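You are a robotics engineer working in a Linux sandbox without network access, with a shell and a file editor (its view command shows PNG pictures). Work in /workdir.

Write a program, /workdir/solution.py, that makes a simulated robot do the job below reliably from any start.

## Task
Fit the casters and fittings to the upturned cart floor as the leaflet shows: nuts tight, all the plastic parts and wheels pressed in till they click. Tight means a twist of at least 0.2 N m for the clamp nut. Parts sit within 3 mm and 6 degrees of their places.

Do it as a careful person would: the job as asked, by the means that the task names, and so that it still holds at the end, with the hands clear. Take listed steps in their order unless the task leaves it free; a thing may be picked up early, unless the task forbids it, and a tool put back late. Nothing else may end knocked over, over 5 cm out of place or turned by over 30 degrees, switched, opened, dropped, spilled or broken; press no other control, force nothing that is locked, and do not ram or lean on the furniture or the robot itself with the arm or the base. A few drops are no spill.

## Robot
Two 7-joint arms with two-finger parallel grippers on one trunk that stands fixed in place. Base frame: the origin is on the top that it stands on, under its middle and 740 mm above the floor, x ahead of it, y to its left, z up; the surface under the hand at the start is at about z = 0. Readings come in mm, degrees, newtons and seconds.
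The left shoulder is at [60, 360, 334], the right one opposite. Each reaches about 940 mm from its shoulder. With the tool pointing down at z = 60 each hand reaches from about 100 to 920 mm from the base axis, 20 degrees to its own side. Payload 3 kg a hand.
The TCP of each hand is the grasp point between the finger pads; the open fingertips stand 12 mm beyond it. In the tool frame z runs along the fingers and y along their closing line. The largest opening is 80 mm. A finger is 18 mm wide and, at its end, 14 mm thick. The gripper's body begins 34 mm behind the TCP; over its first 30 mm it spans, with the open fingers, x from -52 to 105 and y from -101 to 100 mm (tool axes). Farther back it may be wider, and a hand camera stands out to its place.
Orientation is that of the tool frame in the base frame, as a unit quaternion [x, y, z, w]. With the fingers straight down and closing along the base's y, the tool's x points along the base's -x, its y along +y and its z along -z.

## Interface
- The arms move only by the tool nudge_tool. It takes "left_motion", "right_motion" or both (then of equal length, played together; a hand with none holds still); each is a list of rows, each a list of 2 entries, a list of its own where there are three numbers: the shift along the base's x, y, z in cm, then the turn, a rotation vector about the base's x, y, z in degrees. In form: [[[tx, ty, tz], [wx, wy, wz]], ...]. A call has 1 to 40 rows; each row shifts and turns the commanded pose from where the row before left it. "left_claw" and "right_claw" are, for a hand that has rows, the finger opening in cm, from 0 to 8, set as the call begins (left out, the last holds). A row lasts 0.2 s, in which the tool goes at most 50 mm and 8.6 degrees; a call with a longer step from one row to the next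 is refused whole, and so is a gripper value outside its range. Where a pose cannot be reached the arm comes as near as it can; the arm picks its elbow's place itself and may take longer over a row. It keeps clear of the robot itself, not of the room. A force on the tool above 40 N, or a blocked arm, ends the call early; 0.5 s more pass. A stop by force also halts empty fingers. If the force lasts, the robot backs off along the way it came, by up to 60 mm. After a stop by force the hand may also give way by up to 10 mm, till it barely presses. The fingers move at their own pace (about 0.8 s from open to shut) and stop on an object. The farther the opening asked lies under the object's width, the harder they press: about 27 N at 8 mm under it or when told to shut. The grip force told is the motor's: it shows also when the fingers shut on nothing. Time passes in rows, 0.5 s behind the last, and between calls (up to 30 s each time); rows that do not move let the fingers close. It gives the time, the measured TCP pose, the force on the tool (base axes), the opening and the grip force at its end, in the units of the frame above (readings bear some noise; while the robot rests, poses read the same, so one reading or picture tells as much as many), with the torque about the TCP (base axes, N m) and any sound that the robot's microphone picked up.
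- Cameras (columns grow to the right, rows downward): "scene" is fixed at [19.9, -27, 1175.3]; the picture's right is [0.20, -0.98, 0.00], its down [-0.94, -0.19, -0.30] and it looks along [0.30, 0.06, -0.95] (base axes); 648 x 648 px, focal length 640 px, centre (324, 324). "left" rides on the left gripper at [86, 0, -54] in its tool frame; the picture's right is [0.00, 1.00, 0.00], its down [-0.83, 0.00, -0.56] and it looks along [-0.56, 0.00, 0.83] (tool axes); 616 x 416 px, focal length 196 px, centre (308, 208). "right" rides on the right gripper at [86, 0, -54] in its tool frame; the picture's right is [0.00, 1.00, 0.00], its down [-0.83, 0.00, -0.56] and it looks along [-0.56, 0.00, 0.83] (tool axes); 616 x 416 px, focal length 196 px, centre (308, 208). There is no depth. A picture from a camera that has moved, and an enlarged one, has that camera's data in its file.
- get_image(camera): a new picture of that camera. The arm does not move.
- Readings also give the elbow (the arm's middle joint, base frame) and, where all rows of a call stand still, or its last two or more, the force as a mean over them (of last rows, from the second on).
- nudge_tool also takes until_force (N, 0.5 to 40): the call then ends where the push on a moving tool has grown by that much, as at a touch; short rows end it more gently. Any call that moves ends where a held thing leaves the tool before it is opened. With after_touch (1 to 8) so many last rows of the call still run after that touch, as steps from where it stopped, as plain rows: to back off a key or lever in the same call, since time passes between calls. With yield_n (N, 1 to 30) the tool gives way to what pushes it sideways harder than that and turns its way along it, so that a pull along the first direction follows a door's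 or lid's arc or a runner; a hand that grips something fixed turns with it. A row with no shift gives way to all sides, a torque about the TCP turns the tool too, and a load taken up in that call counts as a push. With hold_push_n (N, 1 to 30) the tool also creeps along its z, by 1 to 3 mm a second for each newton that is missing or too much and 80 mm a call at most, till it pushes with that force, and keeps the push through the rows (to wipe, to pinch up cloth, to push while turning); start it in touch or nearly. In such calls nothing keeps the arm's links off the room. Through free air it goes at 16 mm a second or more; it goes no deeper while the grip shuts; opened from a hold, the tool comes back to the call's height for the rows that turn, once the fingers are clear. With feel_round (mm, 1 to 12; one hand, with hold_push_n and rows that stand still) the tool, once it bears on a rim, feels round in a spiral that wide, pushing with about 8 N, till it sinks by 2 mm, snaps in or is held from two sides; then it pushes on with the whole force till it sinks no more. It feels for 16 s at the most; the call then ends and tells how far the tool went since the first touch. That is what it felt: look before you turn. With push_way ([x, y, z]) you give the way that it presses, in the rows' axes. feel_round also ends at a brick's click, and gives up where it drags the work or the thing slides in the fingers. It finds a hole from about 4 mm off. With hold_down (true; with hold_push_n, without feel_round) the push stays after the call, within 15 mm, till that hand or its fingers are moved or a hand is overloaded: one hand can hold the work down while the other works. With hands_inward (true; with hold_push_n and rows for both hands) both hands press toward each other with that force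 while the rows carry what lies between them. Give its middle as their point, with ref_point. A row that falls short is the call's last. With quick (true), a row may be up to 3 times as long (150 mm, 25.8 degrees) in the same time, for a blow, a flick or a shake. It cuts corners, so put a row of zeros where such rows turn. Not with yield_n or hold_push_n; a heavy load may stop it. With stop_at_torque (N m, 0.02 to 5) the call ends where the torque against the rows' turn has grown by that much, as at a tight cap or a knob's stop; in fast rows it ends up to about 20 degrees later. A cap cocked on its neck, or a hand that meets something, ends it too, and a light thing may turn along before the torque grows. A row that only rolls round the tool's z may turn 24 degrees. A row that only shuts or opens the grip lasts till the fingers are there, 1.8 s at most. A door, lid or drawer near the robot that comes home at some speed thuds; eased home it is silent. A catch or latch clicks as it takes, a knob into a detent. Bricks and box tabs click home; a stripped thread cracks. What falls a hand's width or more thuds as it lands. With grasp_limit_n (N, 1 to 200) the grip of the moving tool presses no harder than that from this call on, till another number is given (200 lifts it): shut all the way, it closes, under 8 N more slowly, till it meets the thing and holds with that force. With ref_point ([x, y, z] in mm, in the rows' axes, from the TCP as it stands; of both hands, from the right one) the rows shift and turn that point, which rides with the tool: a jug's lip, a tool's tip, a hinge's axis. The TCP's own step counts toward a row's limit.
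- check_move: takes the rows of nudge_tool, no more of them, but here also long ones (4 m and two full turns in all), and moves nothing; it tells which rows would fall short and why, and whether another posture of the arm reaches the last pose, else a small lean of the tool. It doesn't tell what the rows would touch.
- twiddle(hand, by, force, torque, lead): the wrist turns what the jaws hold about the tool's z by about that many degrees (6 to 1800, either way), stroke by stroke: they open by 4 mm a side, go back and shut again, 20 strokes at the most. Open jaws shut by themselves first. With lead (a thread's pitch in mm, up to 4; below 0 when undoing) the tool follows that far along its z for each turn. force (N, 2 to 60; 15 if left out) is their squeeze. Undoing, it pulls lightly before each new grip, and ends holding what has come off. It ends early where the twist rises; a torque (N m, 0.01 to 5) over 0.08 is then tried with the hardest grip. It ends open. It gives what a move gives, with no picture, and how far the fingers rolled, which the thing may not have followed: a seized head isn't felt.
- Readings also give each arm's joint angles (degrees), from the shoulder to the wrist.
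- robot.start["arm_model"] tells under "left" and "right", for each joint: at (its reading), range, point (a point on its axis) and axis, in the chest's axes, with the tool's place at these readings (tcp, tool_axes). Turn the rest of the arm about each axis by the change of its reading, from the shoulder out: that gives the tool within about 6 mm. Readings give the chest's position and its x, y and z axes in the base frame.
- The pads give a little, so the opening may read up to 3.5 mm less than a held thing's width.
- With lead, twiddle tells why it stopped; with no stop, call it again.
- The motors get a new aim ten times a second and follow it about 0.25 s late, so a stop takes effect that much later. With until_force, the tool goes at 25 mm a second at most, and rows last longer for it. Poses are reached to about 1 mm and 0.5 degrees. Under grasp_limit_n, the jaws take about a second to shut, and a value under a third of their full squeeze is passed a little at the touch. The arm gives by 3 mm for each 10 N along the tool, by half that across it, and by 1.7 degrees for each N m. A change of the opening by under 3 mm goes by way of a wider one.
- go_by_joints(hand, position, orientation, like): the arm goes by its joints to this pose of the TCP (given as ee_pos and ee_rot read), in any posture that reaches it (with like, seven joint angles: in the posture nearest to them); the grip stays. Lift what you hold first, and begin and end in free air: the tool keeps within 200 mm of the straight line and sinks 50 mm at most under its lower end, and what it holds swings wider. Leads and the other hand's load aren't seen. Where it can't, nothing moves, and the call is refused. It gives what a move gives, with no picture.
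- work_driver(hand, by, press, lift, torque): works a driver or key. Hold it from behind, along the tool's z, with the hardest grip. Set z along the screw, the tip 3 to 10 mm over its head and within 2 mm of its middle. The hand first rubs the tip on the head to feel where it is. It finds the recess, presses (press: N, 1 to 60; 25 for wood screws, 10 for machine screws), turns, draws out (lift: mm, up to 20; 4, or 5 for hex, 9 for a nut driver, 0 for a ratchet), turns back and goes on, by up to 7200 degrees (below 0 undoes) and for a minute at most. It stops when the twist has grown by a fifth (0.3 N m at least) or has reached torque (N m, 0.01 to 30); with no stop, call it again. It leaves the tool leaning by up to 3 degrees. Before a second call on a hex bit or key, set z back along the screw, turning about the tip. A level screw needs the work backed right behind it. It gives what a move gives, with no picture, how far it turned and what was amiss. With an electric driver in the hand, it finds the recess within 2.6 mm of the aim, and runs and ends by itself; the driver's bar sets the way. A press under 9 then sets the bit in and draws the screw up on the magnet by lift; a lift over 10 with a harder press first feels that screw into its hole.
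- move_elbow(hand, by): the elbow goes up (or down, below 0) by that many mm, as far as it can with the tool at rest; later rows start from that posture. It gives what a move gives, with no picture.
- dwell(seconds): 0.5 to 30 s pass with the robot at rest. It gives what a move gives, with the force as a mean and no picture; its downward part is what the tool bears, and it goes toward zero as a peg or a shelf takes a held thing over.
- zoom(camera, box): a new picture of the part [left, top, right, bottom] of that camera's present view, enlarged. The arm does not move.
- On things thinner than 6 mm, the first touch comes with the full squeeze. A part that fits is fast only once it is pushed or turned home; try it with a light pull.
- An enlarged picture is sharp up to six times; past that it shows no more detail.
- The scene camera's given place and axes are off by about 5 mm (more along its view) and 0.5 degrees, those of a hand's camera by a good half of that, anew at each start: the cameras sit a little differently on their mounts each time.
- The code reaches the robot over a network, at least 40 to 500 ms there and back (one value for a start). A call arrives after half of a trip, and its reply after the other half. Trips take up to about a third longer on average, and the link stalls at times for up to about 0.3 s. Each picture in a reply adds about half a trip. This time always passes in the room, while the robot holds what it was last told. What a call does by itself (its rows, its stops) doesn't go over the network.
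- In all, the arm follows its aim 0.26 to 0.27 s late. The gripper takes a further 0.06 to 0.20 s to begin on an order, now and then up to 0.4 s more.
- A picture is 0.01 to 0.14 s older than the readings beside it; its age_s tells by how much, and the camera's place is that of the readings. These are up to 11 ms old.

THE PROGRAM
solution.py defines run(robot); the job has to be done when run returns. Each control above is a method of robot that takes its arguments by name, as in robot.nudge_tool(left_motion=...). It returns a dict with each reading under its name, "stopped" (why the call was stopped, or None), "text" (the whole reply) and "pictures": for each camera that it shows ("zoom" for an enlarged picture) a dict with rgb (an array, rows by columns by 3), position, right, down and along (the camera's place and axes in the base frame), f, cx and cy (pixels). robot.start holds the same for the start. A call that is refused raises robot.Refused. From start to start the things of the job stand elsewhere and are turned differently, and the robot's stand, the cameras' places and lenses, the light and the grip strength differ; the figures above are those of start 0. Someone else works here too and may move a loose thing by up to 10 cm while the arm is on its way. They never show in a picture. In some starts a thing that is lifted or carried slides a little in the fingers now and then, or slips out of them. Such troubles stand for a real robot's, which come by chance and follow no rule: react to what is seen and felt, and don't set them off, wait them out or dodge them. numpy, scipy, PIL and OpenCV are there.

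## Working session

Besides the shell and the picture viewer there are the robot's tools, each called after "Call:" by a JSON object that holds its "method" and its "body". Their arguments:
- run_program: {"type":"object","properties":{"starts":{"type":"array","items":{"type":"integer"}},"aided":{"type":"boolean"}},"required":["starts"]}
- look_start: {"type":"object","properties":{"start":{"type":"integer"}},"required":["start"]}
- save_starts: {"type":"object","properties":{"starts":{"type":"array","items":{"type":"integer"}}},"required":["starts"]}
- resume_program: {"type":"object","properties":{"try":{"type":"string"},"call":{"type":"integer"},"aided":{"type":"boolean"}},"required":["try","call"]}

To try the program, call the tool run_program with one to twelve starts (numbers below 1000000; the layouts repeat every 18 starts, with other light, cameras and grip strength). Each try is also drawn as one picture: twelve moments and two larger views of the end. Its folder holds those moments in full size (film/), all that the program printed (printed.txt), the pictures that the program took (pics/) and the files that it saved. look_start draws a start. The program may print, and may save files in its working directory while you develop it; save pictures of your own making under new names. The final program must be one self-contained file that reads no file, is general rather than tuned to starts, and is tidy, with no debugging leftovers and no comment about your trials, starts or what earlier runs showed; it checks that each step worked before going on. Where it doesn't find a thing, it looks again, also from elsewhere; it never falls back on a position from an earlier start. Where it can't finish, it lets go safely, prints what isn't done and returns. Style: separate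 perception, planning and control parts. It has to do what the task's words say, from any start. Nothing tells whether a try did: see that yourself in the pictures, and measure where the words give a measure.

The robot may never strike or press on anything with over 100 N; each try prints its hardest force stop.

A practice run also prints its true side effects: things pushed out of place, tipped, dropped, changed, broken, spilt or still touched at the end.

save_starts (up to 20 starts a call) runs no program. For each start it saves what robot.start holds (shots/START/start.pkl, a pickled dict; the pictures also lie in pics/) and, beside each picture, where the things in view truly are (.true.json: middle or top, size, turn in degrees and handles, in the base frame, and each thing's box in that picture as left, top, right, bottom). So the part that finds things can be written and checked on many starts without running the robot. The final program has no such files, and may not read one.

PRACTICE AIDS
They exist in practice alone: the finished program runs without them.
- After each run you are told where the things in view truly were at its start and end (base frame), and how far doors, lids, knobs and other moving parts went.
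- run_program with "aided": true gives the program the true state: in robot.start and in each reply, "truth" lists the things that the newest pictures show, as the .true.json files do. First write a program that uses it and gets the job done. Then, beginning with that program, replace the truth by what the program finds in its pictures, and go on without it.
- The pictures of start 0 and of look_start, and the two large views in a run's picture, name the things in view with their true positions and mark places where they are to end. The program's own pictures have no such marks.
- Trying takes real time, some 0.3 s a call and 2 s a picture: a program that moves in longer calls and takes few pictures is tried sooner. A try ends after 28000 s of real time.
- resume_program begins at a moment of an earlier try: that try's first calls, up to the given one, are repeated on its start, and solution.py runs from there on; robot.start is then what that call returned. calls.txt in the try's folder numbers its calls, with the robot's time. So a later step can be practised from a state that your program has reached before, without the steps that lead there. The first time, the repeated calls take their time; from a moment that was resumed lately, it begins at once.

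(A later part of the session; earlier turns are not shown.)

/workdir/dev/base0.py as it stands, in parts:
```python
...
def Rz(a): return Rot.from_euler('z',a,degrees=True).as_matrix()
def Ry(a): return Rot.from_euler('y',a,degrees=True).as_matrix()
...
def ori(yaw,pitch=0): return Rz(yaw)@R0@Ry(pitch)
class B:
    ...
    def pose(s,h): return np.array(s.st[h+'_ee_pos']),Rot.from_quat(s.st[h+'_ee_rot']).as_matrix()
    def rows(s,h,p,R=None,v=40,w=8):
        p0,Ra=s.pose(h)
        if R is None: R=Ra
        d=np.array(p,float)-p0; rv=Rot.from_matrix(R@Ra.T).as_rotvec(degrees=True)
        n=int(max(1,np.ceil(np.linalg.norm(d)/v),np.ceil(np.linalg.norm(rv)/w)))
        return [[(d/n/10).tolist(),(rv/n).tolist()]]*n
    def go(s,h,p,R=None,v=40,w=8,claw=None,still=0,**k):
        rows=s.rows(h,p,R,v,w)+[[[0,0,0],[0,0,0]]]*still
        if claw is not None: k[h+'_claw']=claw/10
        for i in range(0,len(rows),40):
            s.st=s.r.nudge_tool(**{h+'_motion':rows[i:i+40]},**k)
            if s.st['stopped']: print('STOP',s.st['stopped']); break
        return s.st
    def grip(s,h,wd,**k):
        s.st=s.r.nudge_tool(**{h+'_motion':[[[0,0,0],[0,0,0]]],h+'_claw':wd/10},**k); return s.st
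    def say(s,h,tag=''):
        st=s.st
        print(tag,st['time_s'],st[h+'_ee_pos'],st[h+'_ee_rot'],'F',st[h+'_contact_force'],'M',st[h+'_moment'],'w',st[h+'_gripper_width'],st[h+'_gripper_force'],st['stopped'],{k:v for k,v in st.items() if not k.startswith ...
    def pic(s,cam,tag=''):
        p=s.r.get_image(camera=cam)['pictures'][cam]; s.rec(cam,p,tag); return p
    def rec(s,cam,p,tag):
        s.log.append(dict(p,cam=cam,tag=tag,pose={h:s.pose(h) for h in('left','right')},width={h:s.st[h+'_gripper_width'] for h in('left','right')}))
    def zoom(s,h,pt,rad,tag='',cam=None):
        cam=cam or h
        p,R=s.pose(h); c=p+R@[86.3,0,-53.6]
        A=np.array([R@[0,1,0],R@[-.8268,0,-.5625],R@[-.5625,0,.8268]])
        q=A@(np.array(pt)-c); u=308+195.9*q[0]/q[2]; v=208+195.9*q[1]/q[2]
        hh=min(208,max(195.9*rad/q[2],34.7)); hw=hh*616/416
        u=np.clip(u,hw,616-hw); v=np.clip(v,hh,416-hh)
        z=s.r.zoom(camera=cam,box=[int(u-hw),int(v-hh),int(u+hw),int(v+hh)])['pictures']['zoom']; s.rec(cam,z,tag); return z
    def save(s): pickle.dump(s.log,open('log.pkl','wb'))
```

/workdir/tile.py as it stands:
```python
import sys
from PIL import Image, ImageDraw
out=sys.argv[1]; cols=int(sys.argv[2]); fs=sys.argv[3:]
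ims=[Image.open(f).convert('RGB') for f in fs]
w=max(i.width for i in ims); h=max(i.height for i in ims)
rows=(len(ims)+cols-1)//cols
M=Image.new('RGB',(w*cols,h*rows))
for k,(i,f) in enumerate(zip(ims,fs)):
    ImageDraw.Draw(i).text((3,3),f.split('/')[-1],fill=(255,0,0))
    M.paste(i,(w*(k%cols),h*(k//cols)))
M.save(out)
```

```bash
cd /workdir; cat runs/006_start2/printed.txt | sed 's/the arm would meet/meets/; s/ (1 is at the shoulder)//' | grep -v STOP | head -90
```

```text
near arm, radial, to r=60
az0 pitch30 ('3', "meets the robot's body", '102.0', '0.0')
az0 pitch45 ('3', "meets the robot's body", '77.0', '0.0')
az0 pitch60 ('3', "meets the robot's body", '50.0', '0.0')
az0 pitch70 ('3', "meets the robot's body", '28.0', '0.0')
az40 pitch30 ('3', 'joint 4 at its end', '105.0', '0.0')
az40 pitch45 ('3', "meets the robot's body", '78.0', '0.0')
az40 pitch60 ('3', "meets the robot's body", '48.0', '0.0')
az40 pitch70 ('3', "meets the robot's body", '29.0', '0.0')
az70 pitch30 ('3', 'joint 4 at its end', '102.0', '0.0')
az70 pitch45 ('3', "meets the robot's body", '73.0', '0.0')
az70 pitch60 ('3', "meets the robot's body", '48.0', '0.0')
az70 pitch70 ('3', "meets the robot's body", '29.0', '0.0')
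az-50 pitch30 ('3', "meets the robot's body", '96.0', '0.0')
az-50 pitch45 ('3', "meets the robot's body", '69.0', '0.0')
az-50 pitch60 ('3', "meets the robot's body", '43.0', '0.0')
az-50 pitch70 ('3', "meets the robot's body", '26.0', '0.0')
yaw off radial
dyaw-60 pitch45 ('3', "meets the robot's body", '92.0', '0.0')
dyaw-60 pitch60 ('3', "meets the robot's body", '83.0', '0.0')
dyaw-45 pitch45 ('3', "meets the robot's body", '74.0', '0.0')
dyaw-45 pitch60 ('3', "meets the robot's body", '66.0', '0.0')
dyaw-30 pitch45 ('3', "meets the robot's body", '78.0', '0.0')
dyaw-30 pitch60 ('3', "meets the robot's body", '54.0', '0.0')
dyaw30 pitch45 ('3', "meets the robot's body", '78.0', '0.0')
dyaw30 pitch60 ('3', "meets the robot's body", '56.0', '0.0')
dyaw45 pitch45 ('3', "meets the robot's body", '76.0', '0.0')
dyaw45 pitch60 ('3', "meets the robot's body", '72.0', '0.0')
dyaw60 pitch45 ('3', "meets the robot's body", '98.0', '0.0')
dyaw60 pitch60 ('3', "meets the robot's body", '88.0', '0.0')
far arm, to r=60
az0 yaw0 pitch0 ('4', "meets the robot's body", '153.0', '0.0')
az0 yaw90 pitch0 ('2', 'meets the other arm', '0.0', '24.0')
az0 yaw-180 pitch0 ('4', "meets the robot's body", '97.0', '0.0')
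az0 yaw0 pitch30 ('2', 'the arm is stretched', '1.0', '12.0')
az0 yaw0 pitch50 ('2', 'the arm is stretched', '1.0', '31.0')
az0 yaw-180 pitch-20 ('2', 'the arm is stretched', '1.0', '5.0')
az40 yaw40 pitch0 ('4', "meets the robot's body", '156.0', '0.0')
az40 yaw-230 pitch0 ('4', "meets the robot's body", '146.0', '0.0')
az40 yaw-140 pitch0 ('4', "meets the robot's body", '100.0', '0.0')
az40 yaw40 pitch30 ('4', "meets the robot's body", '106.0', '0.0')
az40 yaw40 pitch50 ('4', "meets the robot's body", '68.0', '0.0')
az40 yaw-140 pitch-20 ('4', "meets the robot's body", '79.0', '0.0')
az70 yaw70 pitch0 ('4', "meets the robot's body", '168.0', '0.0')
az70 yaw-200 pitch0 ('4', "meets the robot's body", '147.0', '0.0')
az70 yaw-110 pitch0 ('4', 'meets the other arm', '98.0', '0.0')
az70 yaw70 pitch30 ('4', "meets the robot's body", '103.0', '0.0')
az70 yaw70 pitch50 ('4', "meets the robot's body", '69.0', '0.0')
az70 yaw-110 pitch-20 ('4', "meets the robot's body", '79.0', '0.0')
post: to r=0
az0 yaw0 pitch0 z18 ('4', "meets the robot's body", '142.0', '0.0')
az0 yaw0 pitch0 z150 ('4', "meets the robot's body", '106.0', '0.0')
az0 yaw-90 pitch0 z18 ('4', "meets the robot's body", '135.0', '0.0')
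az0 yaw-90 pitch0 z150 ('4', "meets the robot's body", '107.0', '0.0')
az0 yaw-180 pitch0 z18 ('4', "meets the robot's body", '88.0', '0.0')
az0 yaw-180 pitch0 z150 ('4', "meets the robot's body", '52.0', '0.0')
az0 yaw0 pitch30 z18 ('4', "meets the robot's body", '74.0', '0.0')
az0 yaw0 pitch30 z150 ('4', "meets the robot's body", '45.0', '0.0')
az0 yaw0 pitch50 z18 ('4', "meets the robot's body", '40.0', '0.0')
az0 yaw0 pitch50 z150 ('4', "meets the robot's body", '8.0', '0.0')
az60 yaw60 pitch0 z18 ('4', "meets the robot's body", '141.0', '0.0')
az60 yaw60 pitch0 z150 ('3', 'joint 4 at its end', '81.0', '0.0')
az60 yaw-30 pitch0 z18 ('4', "meets the robot's body", '147.0', '0.0')
az60 yaw-30 pitch0 z150 ('3', 'joint 4 at its end', '84.0', '0.0')
az60 yaw-120 pitch0 z18 ('4', "meets the robot's body", '145.0', '0.0')
az60 yaw-120 pitch0 z150 ('3', 'joint 4 at its end', '82.0', '0.0')
az60 yaw60 pitch30 z18 ('3', "meets the robot's body", '47.0', '0.0')
az60 yaw60 pitch30 z150 ('3', 'joint 4 at its end', '123.0', '0.0')
az60 yaw60 pitch50 z18 ('3', "meets the robot's body", '60.0', '0.0')
az60 yaw60 pitch50 z150 ('3', 'joint 4 at its end', '124.0', '0.0')
pitch 0 54.7 [480.6, -519.9, 12.5] [0.003, 1.0, 0.001, -0.002] F [0.1, 0.2, 1.4] M [-0.01, 0.01, -0.03] w 79.8 0.1 stopped in row 22 (right hand): the force on the tool changed by as much as was asked; the commanded pose now lies on the row's line, as far along as the tool got {}
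pitch 30 63.1 [480.5, -521.2, 15.4] [0.0, 0.966, -0.002, -0.258] F [1.1, -0.8, 1.1] M [0.1, 0.02, -0.02] w 79.9 0.1 stopped in row 22 (right hand): the force on the tool changed by as much as was asked; the commanded pose now lies on the row's line, as far along as the tool got {}
pitch 50 71.0 [481.0, -520.5, 15.0] [-0.003, 0.907, 0.001, -0.421] F [0.6, 1.0, 0.4] M [-0.03, -0.02, 0.0] w 79.8 0.0 stopped in row 21 (right hand): the force on the tool changed by as much as was asked; the commanded pose now lies on the row's line, as far along as the tool got {}
pitch 60 78.5 [480.6, -519.2, 22.5] [0.002, 0.867, 0.001, -0.498] F [-0.3, 0.5, 2.6] M [-0.02, -0.09, 0.03] w 79.9 0.1 stopped in row 20 (right hand): the force on the tool changed by as much as was asked; the commanded pose now lies on the row's line, as far along as the tool got {}
pitch 70 85.3 [479.6, -521.5, 33.4] [0.0, 0.82, -0.001, -0.573] F [0.6, -0.4, 0.9] M [0.04, -0.08, 0.03] w 79.9 0.0 stopped in row 17 (right hand): the force on the tool changed by as much as was asked; the commanded pose now lies on the row's line, as far along as the tool got {}
pitch 80 91.9 [480.1, -520.0, 43.6] [0.0, 0.766, -0.002, -0.643] F [1.0, 1.1, -0.2] M [-0.02, -0.01, 0.02] w 79.9 0.1 stopped in row 15 (right hand): the force on the tool changed by as much as was asked; the commanded pose now lies on the row's line, as far along as the tool got {}
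pitch -15 101.5 [480.5, -520.5, 14.3] [-0.003, 0.992, 0.002, 0.129] F [0.1, 0.0, 1.5] M [-0.06, 0.03, 0.0] w 79.9 0.0 stopped in row 21 (right hand): the force on the tool changed by as much as was asked; the commanded pose now lies on the row's line, as far along as the tool got {}
pitch -25 109.4 [480.8, -520.0, 15.1] [0.001, 0.976, 0.0, 0.217] F [0.3, 0.8, 0.9] M [-0.01, 0.03, 0.02] w 79.8 0.1 stopped in row 22 (right hand): the force on the tool changed by as much as was asked; the commanded pose now lies on the row's line, as far along as the tool got {}
pitch -35 117.2 [478.3, -519.8, 15.3] [-0.001, 0.954, 0.0, 0.301] F [0.1, 0.2, 0.0] M [0.01, -0.01, 0.0] w 79.9 0.1 stopped in row 22 (right hand): the force on the tool passed its limit at 40 N (the readings are from after the stop); the commanded pose is now the measured one {'stops so far': '1, the hardest at 40 N'}
real 167.498521566391
```

```bash
cd /workdir
cat > dev/e4.py <<'E'
def run(robot):
    b=B(robot); t0=time.time()
    b.go('left',[400,450,250],ori(0)); b.go('right',[430,-100,250],ori(0))
    C=np.array([440,82,22.])
    def aim(h,pt,d,yaw,pitch,off=0):
        R=ori(yaw,pitch); a=R@Ry(off)@np.array([-.5625,0,.8268]); c=np.array(pt)-a*d
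        b.go(h,c-R@[86.3,0,-53.6],R,still=2)
    for h,ys in (('right',(-60,0,60,110)),('left',(60,0,-60,-110))):
        for y in ys:
            aim(h,C,230,y,25,10); b.say(h,'floor'); b.zoom(h,C,150,'floor')
        aim(h,C+[-60,0,0],170,0,0,10);  b.zoom(h,C,110,'floor')
        b.pic(h,'floorfull')
        b.go(h,b.pose(h)[0]+[0,0,100])
        b.go(h,[430,-300 if h=='right' else 350,250],ori(0))
    S=np.array([430,-120,200.])
    R=ori(-90,-45); b.go('left',S+[0,270,0]-R@[86.3,0,-53.6],R,still=2); b.say('left')
    b.go('right',S,ori(0),still=2); b.zoom('left',S+[0,0,50],130,'hand'); b.zoom('left',S,45,'hand')
    b.go('right',S,ori(90),still=2); b.zoom('left',S+[0,0,50],130,'hand'); b.zoom('left',S,45,'hand')
    def show(tag,p,yaw,z,op,yaws,rad=45):
        b.go('right',[p[0],p[1],110],ori(yaw),claw=op); b.go('right',[p[0],p[1],z+20]); b.go('right',[p[0],p[1],z],v=10,still=1); b.say('right',tag)
        b.grip('right',0); b.say('right',tag)
        b.go('right',[p[0],p[1],110]); b.zoom('right',b.pose('right')[0],30,tag+'held')
        for y in yaws:
            b.go('right',S,ori(y),still=2); b.zoom('left',S+[0,0,-10],rad,tag)
        b.go('right',[p[0],p[1],110],ori(yaw)); b.go('right',[p[0],p[1],z+0.5],v=15); b.grip('right',op); b.go('right',[p[0],p[1],110])
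    show('catch',[370,-125],-8,25,40,[0,90])
    show('bush',[453,-183],0,25,35,[0])
    show('nut',[359,-294],0,23,45,[0])
    show('wheel',[353,-205],-13,49,45,[0,90])
    show('ring',[483,-98-43.5],0,30,25,[90],70)
    b.go('right',[430,-300,250],ori(0)); b.go('left',[430,250,250],ori(0))
    S=np.array([430,200,200.])
    R=ori(90,-45); b.go('right',S+[0,-270,0]-R@[86.3,0,-53.6],R,still=2); b.say('right')
    P=[435,293,20]
    for y in (46,-44):
        aim('left',P,140,y,0,10); b.zoom('left',P,50,'fork')
    aim('left',P,150,-44,30,0); b.zoom('left',P,50,'fork')
    b.save(); print('real',time.time()-t0)
E
cat dev/base0.py dev/e4.py > solution.py
```

```text
(no output)
```

Call:
{"method": "run_program", "body": {"starts": [2]}}

```text
start 2: the program ran to its end; ended at 186 s after 108 calls; force stops 0; side effects: none; picture: runs/007_start2/film.png
truly, at the start (base frame, mm): axle rail middle [391.0, 520.0, 7.0], turned -90.0 degrees; axle rail middle [547.0, 497.0, 7.0], turned -109.0 degrees; caster fork middle [195.0, 193.0, 20.0], turned -102.0 degrees; caster fork middle [311.0, 266.0, 20.0], turned -75.0 degrees; caster fork middle [435.0, 293.0, 20.0], turned -44.0 degrees; caster fork middle [240.0, 428.0, 20.0], turned 106.0 degrees; canister ring middle [483.0, -98.0, 14.0], turned -91.0 degrees; door catch middle [370.0, -125.0, 13.0], turned -8.0 degrees; door catch middle [279.0, -424.0, 13.0], turned 81.0 degrees; pivot bush middle [453.0, -183.0, 12.0], turned 11.0 degrees; pivot bush middle [338.0, -404.0, 12.0], turned -143.0 degrees; clamp nut middle [158.0, -5.0, 11.0], turned 60.0 degrees; clamp nut middle [221.0, 131.0, 11.0], turned -58.0 degrees; clamp nut middle [359.0, -294.0, 11.0], turned 88.0 degrees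; clamp nut middle [567.0, -212.0, 11.0], turned -2.0 degrees; small wheel middle [141.0, -150.0, 25.0], turned 10.0 degrees
truly, at the end (base frame, mm): axle rail middle [391.0, 520.0, 7.0], turned -90.0 degrees; axle rail middle [547.0, 497.0, 7.0], turned -109.0 degrees; caster fork middle [195.0, 193.0, 20.0], turned -102.0 degrees; caster fork middle [311.0, 266.0, 20.0], turned -75.0 degrees; caster fork middle [435.0, 293.0, 20.0], turned -44.0 degrees; caster fork middle [240.0, 428.0, 20.0], turned 106.0 degrees; canister ring middle [483.0, -98.0, 14.0], turned -90.0 degrees; door catch middle [371.0, -124.0, 13.0], turned -8.0 degrees; door catch middle [279.0, -424.0, 13.0], turned 81.0 degrees; pivot bush middle [454.0, -182.0, 12.0], turned 12.0 degrees; pivot bush middle [338.0, -404.0, 12.0], turned -143.0 degrees; clamp nut middle [158.0, -5.0, 11.0], turned 60.0 degrees; clamp nut middle [221.0, 131.0, 11.0], turned -58.0 degrees; clamp nut middle [360.0, -294.0, 11.0], turned 88.0 degrees; clamp nut middle [567.0, -212.0, 11.0], turned -2.0 degrees; small wheel middle [141.0, -150.0, 25.0], turned 10.0 degrees
floor 6.3 [472.5, 29.8, 166.5] [0.489, 0.845, 0.11, -0.19] F [-0.3, 0.2, -0.2] M [0.03, -0.02, 0.0] w 79.9 0.0 None {}
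floor 9.8 [498.5, 81.4, 167.3] [-0.001, 0.976, -0.001, -0.217] F [0.4, -0.6, -0.5] M [-0.01, 0.0, 0.0] w 79.9 0.0 None {}
floor 13.2 [468.8, 134.4, 167.2] [-0.488, 0.845, -0.109, -0.187] F [0.3, 1.1, -0.5] M [0.02, 0.0, -0.01] w 79.9 0.0 None {}
floor 16.5 [420.2, 136.7, 168.8] [0.8, -0.559, 0.177, 0.126] F [0.0, 0.3, -0.3] M [-0.02, -0.01, -0.06] w 79.9 0.0 None {}
floor 30.0 [467.1, 135.4, 166.7] [-0.488, 0.846, -0.108, -0.186] F [-1.0, -0.1, -0.4] M [-0.01, 0.0, 0.01] w 80.3 0.1 None {}
floor 33.5 [499.4, 79.8, 168.1] [-0.001, 0.976, 0.002, -0.217] F [0.0, -0.1, 0.7] M [0.02, 0.04, -0.03] w 80.3 0.0 None {}
floor 37.0 [469.3, 32.6, 167.4] [0.489, 0.845, 0.107, -0.186] F [0.6, 0.1, -0.8] M [-0.02, 0.02, 0.02] w 80.3 0.0 None {}
floor 40.5 [420.2, 25.4, 167.0] [0.8, 0.558, 0.18, -0.125] F [-0.4, 0.3, 0.1] M [0.02, -0.02, 0.0] w 80.3 0.0 None {}
 54.3 [430.0, 49.2, 224.4] [0.653, 0.654, -0.271, 0.27] F [0.1, 0.5, 0.4] M [0.02, 0.02, 0.02] w 80.3 0.1 None {}
catch 69.0 [369.9, -124.5, 25.1] [0.071, 0.997, -0.002, 0.001] F [-0.6, -0.8, -0.5] M [0.01, -0.03, 0.0] w 39.9 0.2 None {}
catch 70.5 [369.8, -124.4, 25.2] [0.071, 0.997, -0.002, 0.001] F [0.4, 0.2, 0.1] M [-0.01, -0.03, -0.01] w 15.7 25.0 None {}
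bush 92.1 [452.5, -183.5, 24.2] [0.001, 1.0, 0.001, 0.0] F [-0.3, 0.6, 0.2] M [-0.04, -0.01, -0.01] w 35.3 0.0 None {}
bush 93.6 [452.4, -183.5, 24.2] [0.001, 1.0, 0.001, 0.0] F [-0.5, 0.8, -0.5] M [0.05, 0.02, 0.01] w 16.7 25.0 None {}
nut 109.3 [359.9, -292.9, 23.1] [0.0, 1.0, -0.001, -0.002] F [-0.4, 0.1, -0.3] M [0.0, 0.02, -0.01] w 44.8 0.1 None {}
nut 110.8 [359.9, -293.0, 23.1] [0.0, 1.0, 0.0, -0.002] F [-0.1, 0.6, 0.1] M [0.03, 0.0, -0.02] w 25.2 24.4 None {}
wheel 127.4 [351.9, -205.7, 47.5] [0.115, 0.993, 0.002, 0.001] F [0.0, 0.4, 0.1] M [-0.01, -0.01, -0.01] w 45.2 0.0 None {}
wheel 129.0 [351.9, -205.8, 47.6] [0.115, 0.993, 0.002, 0.001] F [0.6, 0.3, -0.3] M [0.03, -0.04, -0.03] w 20.4 24.5 None {}
ring 150.5 [482.5, -142.1, 30.9] [0.001, 1.0, -0.001, 0.0] F [0.0, 0.0, -1.2] M [0.0, -0.02, 0.03] w 25.3 0.1 None {}
ring 152.0 [482.5, -142.1, 31.0] [0.001, 1.0, -0.001, 0.0] F [-0.1, -0.1, 0.4] M [0.01, -0.06, -0.02] w 4.2 24.7 None {}
 175.9 [430.5, 29.7, 220.7] [0.654, -0.653, -0.271, -0.269] F [0.1, 0.0, 0.1] M [0.03, -0.02, 0.01] w 25.4 0.1 None {}
real 259.07732629776
```

```bash
cd /workdir; R=runs/007_start2; cat $R/printed.txt | cut -c1-200 | tail -12; python3 tile.py view/a.png 3 $(ls $R/pics/*zoom.png | tail -n +11 | head -12); python3 tile.py view/b.png 3 $(ls $R/pics/*zoom.png | tail -n +23)  $(ls $R/pics/*zoom.png | head -5 | tail -n 4)
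```

```text
catch 69.0 [369.9, -124.5, 25.1] [0.071, 0.997, -0.002, 0.001] F [-0.6, -0.8, -0.5] M [0.01, -0.03, 0.0] w 39.9 0.2 None {}
catch 70.5 [369.8, -124.4, 25.2] [0.071, 0.997, -0.002, 0.001] F [0.4, 0.2, 0.1] M [-0.01, -0.03, -0.01] w 15.7 25.0 None {}
bush 92.1 [452.5, -183.5, 24.2] [0.001, 1.0, 0.001, 0.0] F [-0.3, 0.6, 0.2] M [-0.04, -0.01, -0.01] w 35.3 0.0 None {}
bush 93.6 [452.4, -183.5, 24.2] [0.001, 1.0, 0.001, 0.0] F [-0.5, 0.8, -0.5] M [0.05, 0.02, 0.01] w 16.7 25.0 None {}
nut 109.3 [359.9, -292.9, 23.1] [0.0, 1.0, -0.001, -0.002] F [-0.4, 0.1, -0.3] M [0.0, 0.02, -0.01] w 44.8 0.1 None {}
nut 110.8 [359.9, -293.0, 23.1] [0.0, 1.0, 0.0, -0.002] F [-0.1, 0.6, 0.1] M [0.03, 0.0, -0.02] w 25.2 24.4 None {}
wheel 127.4 [351.9, -205.7, 47.5] [0.115, 0.993, 0.002, 0.001] F [0.0, 0.4, 0.1] M [-0.01, -0.01, -0.01] w 45.2 0.0 None {}
wheel 129.0 [351.9, -205.8, 47.6] [0.115, 0.993, 0.002, 0.001] F [0.6, 0.3, -0.3] M [0.03, -0.04, -0.03] w 20.4 24.5 None {}
ring 150.5 [482.5, -142.1, 30.9] [0.001, 1.0, -0.001, 0.0] F [0.0, 0.0, -1.2] M [0.0, -0.02, 0.03] w 25.3 0.1 None {}
ring 152.0 [482.5, -142.1, 31.0] [0.001, 1.0, -0.001, 0.0] F [-0.1, -0.1, 0.4] M [0.01, -0.06, -0.02] w 4.2 24.7 None {}
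 175.9 [430.5, 29.7, 220.7] [0.654, -0.653, -0.271, -0.269] F [0.1, 0.0, 0.1] M [0.03, -0.02, 0.01] w 25.4 0.1 None {}
real 259.07732629776
```

View /workdir/view/a.png

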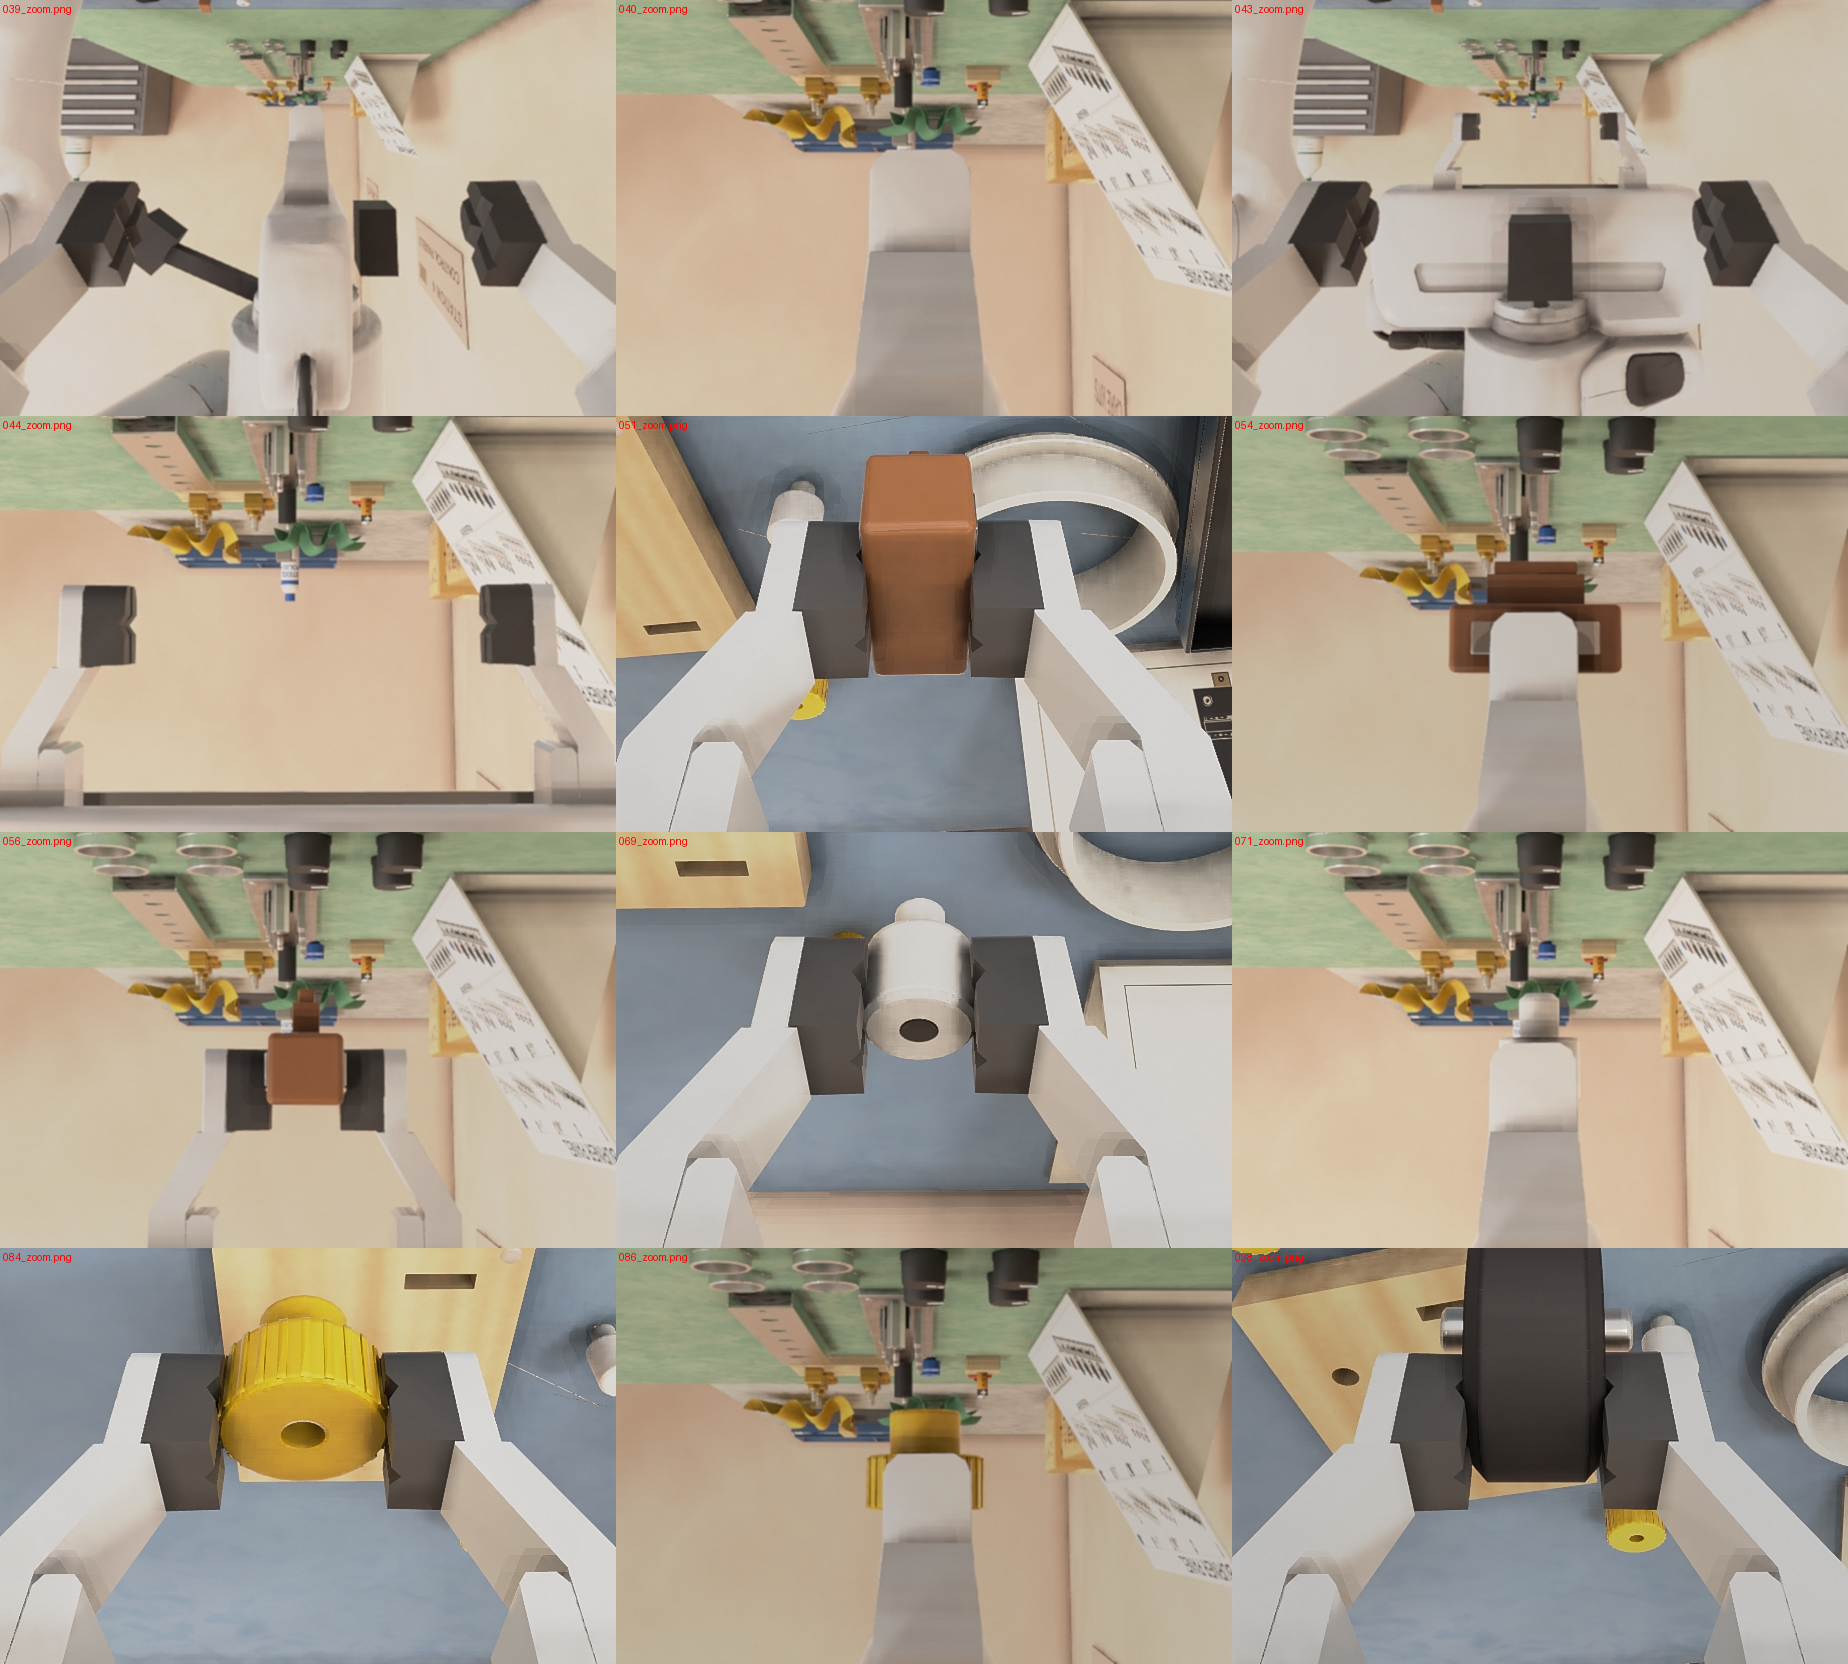

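View /workdir/view/b.png

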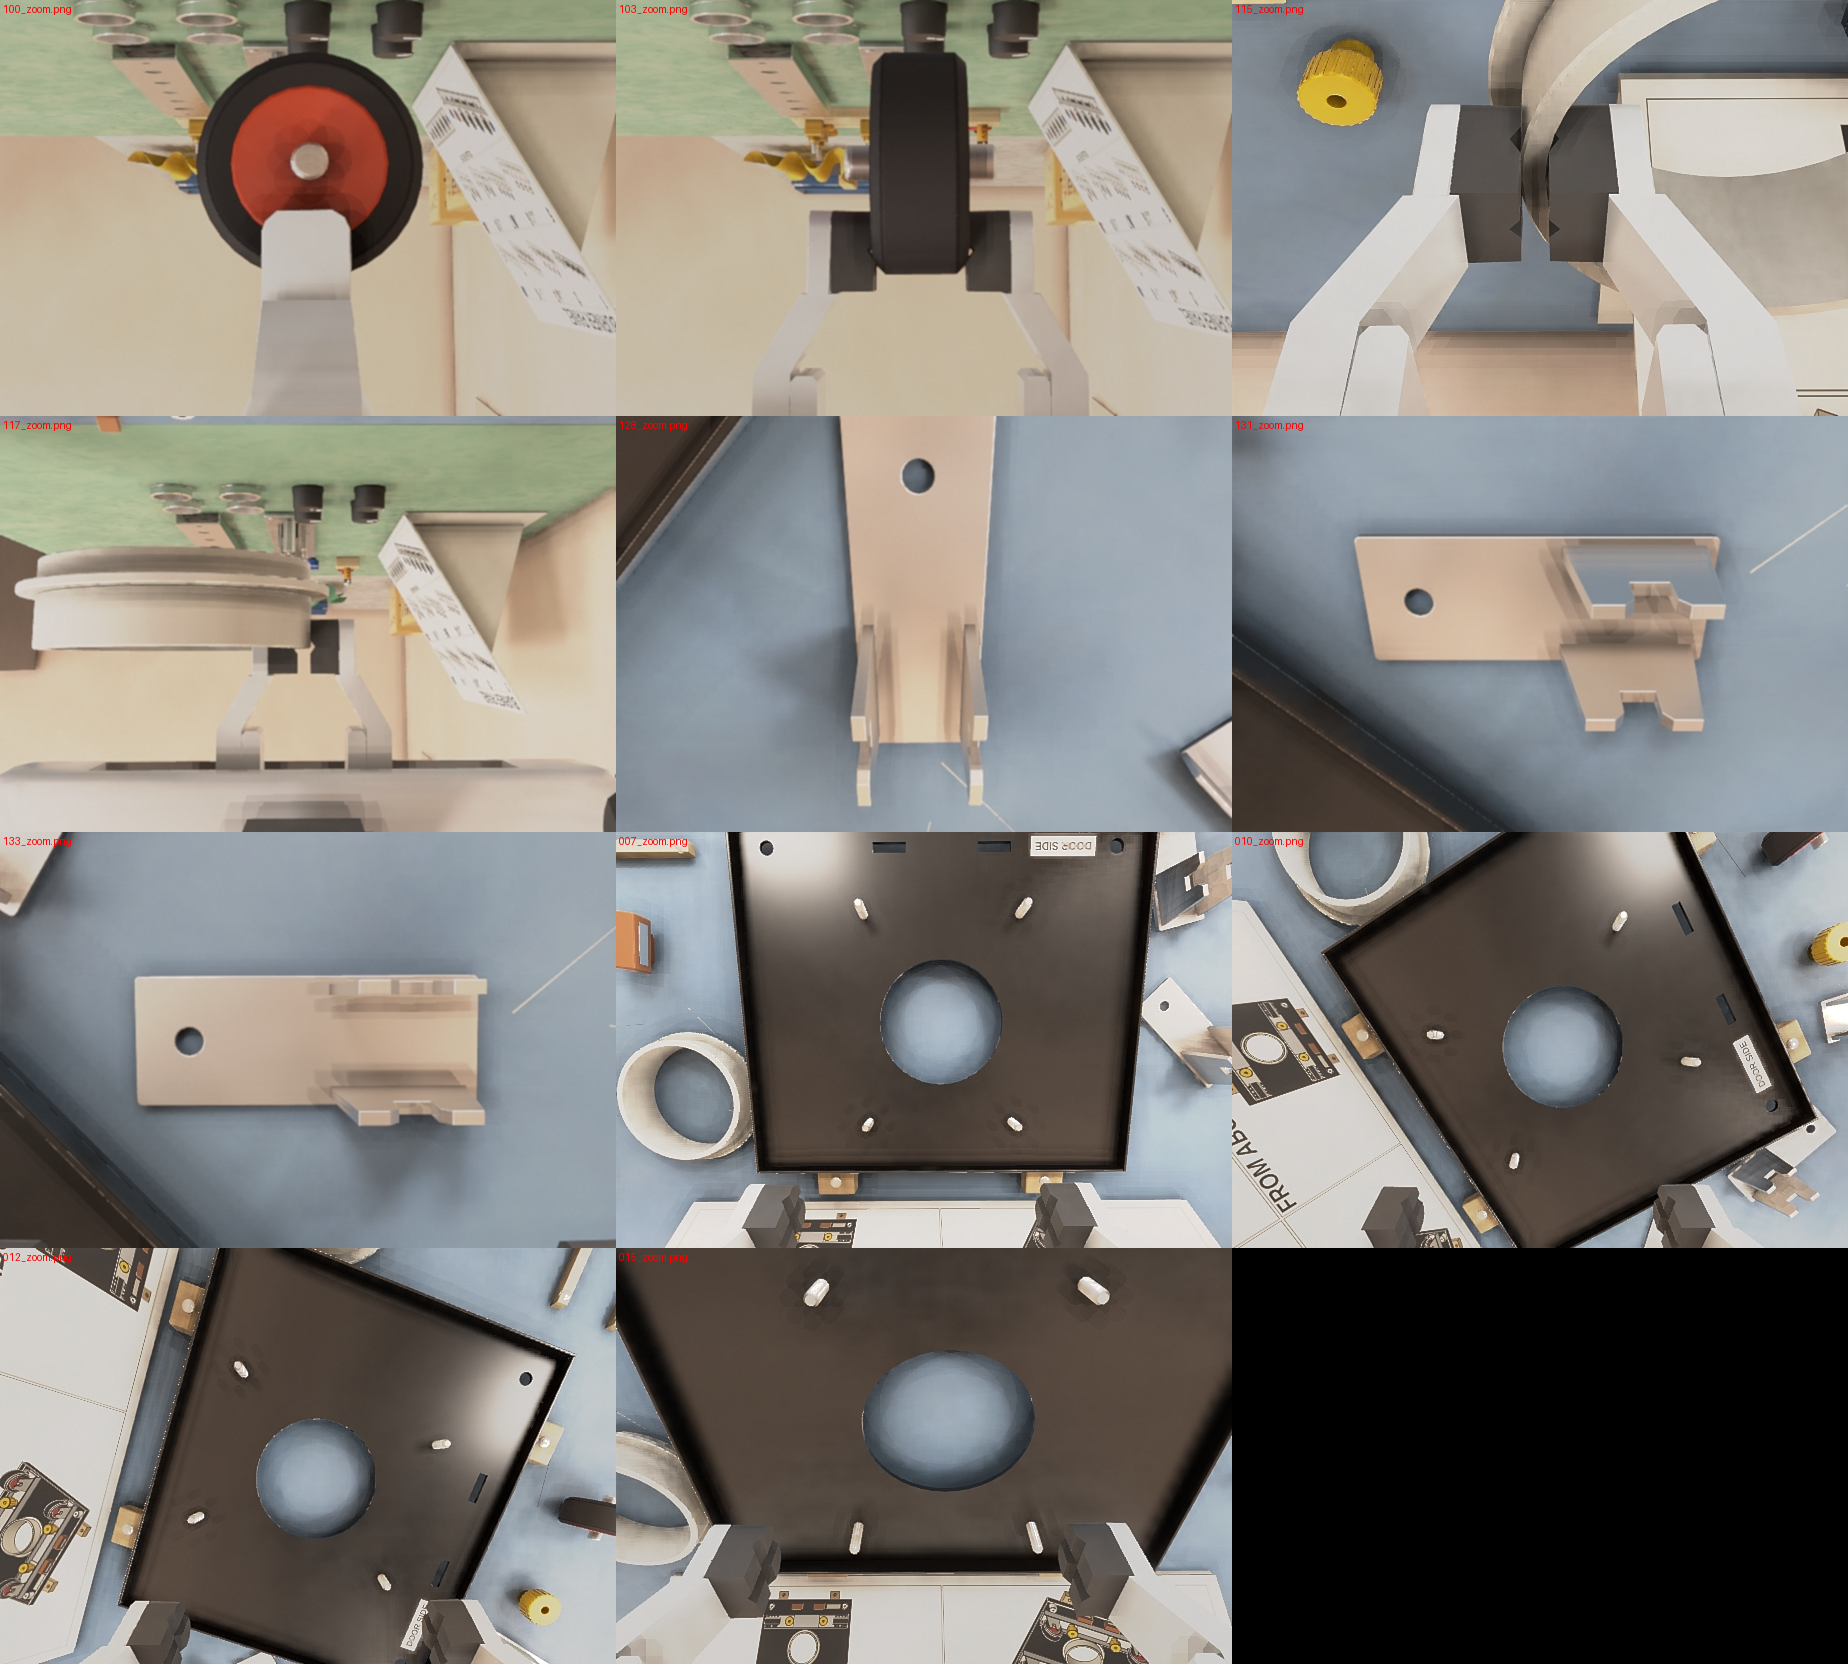

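```bash
cd /workdir; cat > dev/e5.py <<'E'
def both(b,pl,Rl,pr,Rr):
    a=b.rows('left',pl,Rl); c=b.rows('right',pr,Rr); n=max(len(a),len(c))
    f=lambda r:[[(np.array(r[0][0])*len(r)/n).tolist(),(np.array(r[0][1])*len(r)/n).tolist()]]*n+[[[0,0,0],[0,0,0]]]
    b.st=b.r.nudge_tool(left_motion=f(a),right_motion=f(c))
    if b.st['stopped'] or 'reach' in b.st['text']: print(b.st['text'])
def run(robot):
    b=B(robot); t0=time.time(); truth={}
    def pic(h):
        r=robot.get_image(camera=h); b.rec(h,r['pictures'][h],'survey')
        for t in r.get('truth',[]): truth[(t['name'],tuple(t['centre']))]=t
    pl,pr=b.pose('left')[0],b.pose('right')[0]
    both(b,[470,pl[1],max(pl[2],290)],ori(0),[470,pr[1],max(pr[2],290)],ori(0))
    R=ori(0,30)
    for (x,yl,yr,z) in ((380,450,-170,250),(560,450,-170,270),(560,150,-490,270),(380,150,-490,250)):
        both(b,[x,yl,z],R,[x,yr,z],R); pic('left'); pic('right')
    b.log.append(list(truth.values())); b.save(); print('real',time.time()-t0,len(truth))
E
cat dev/base0.py dev/e5.py > solution.py
```

```text
(no output)
```

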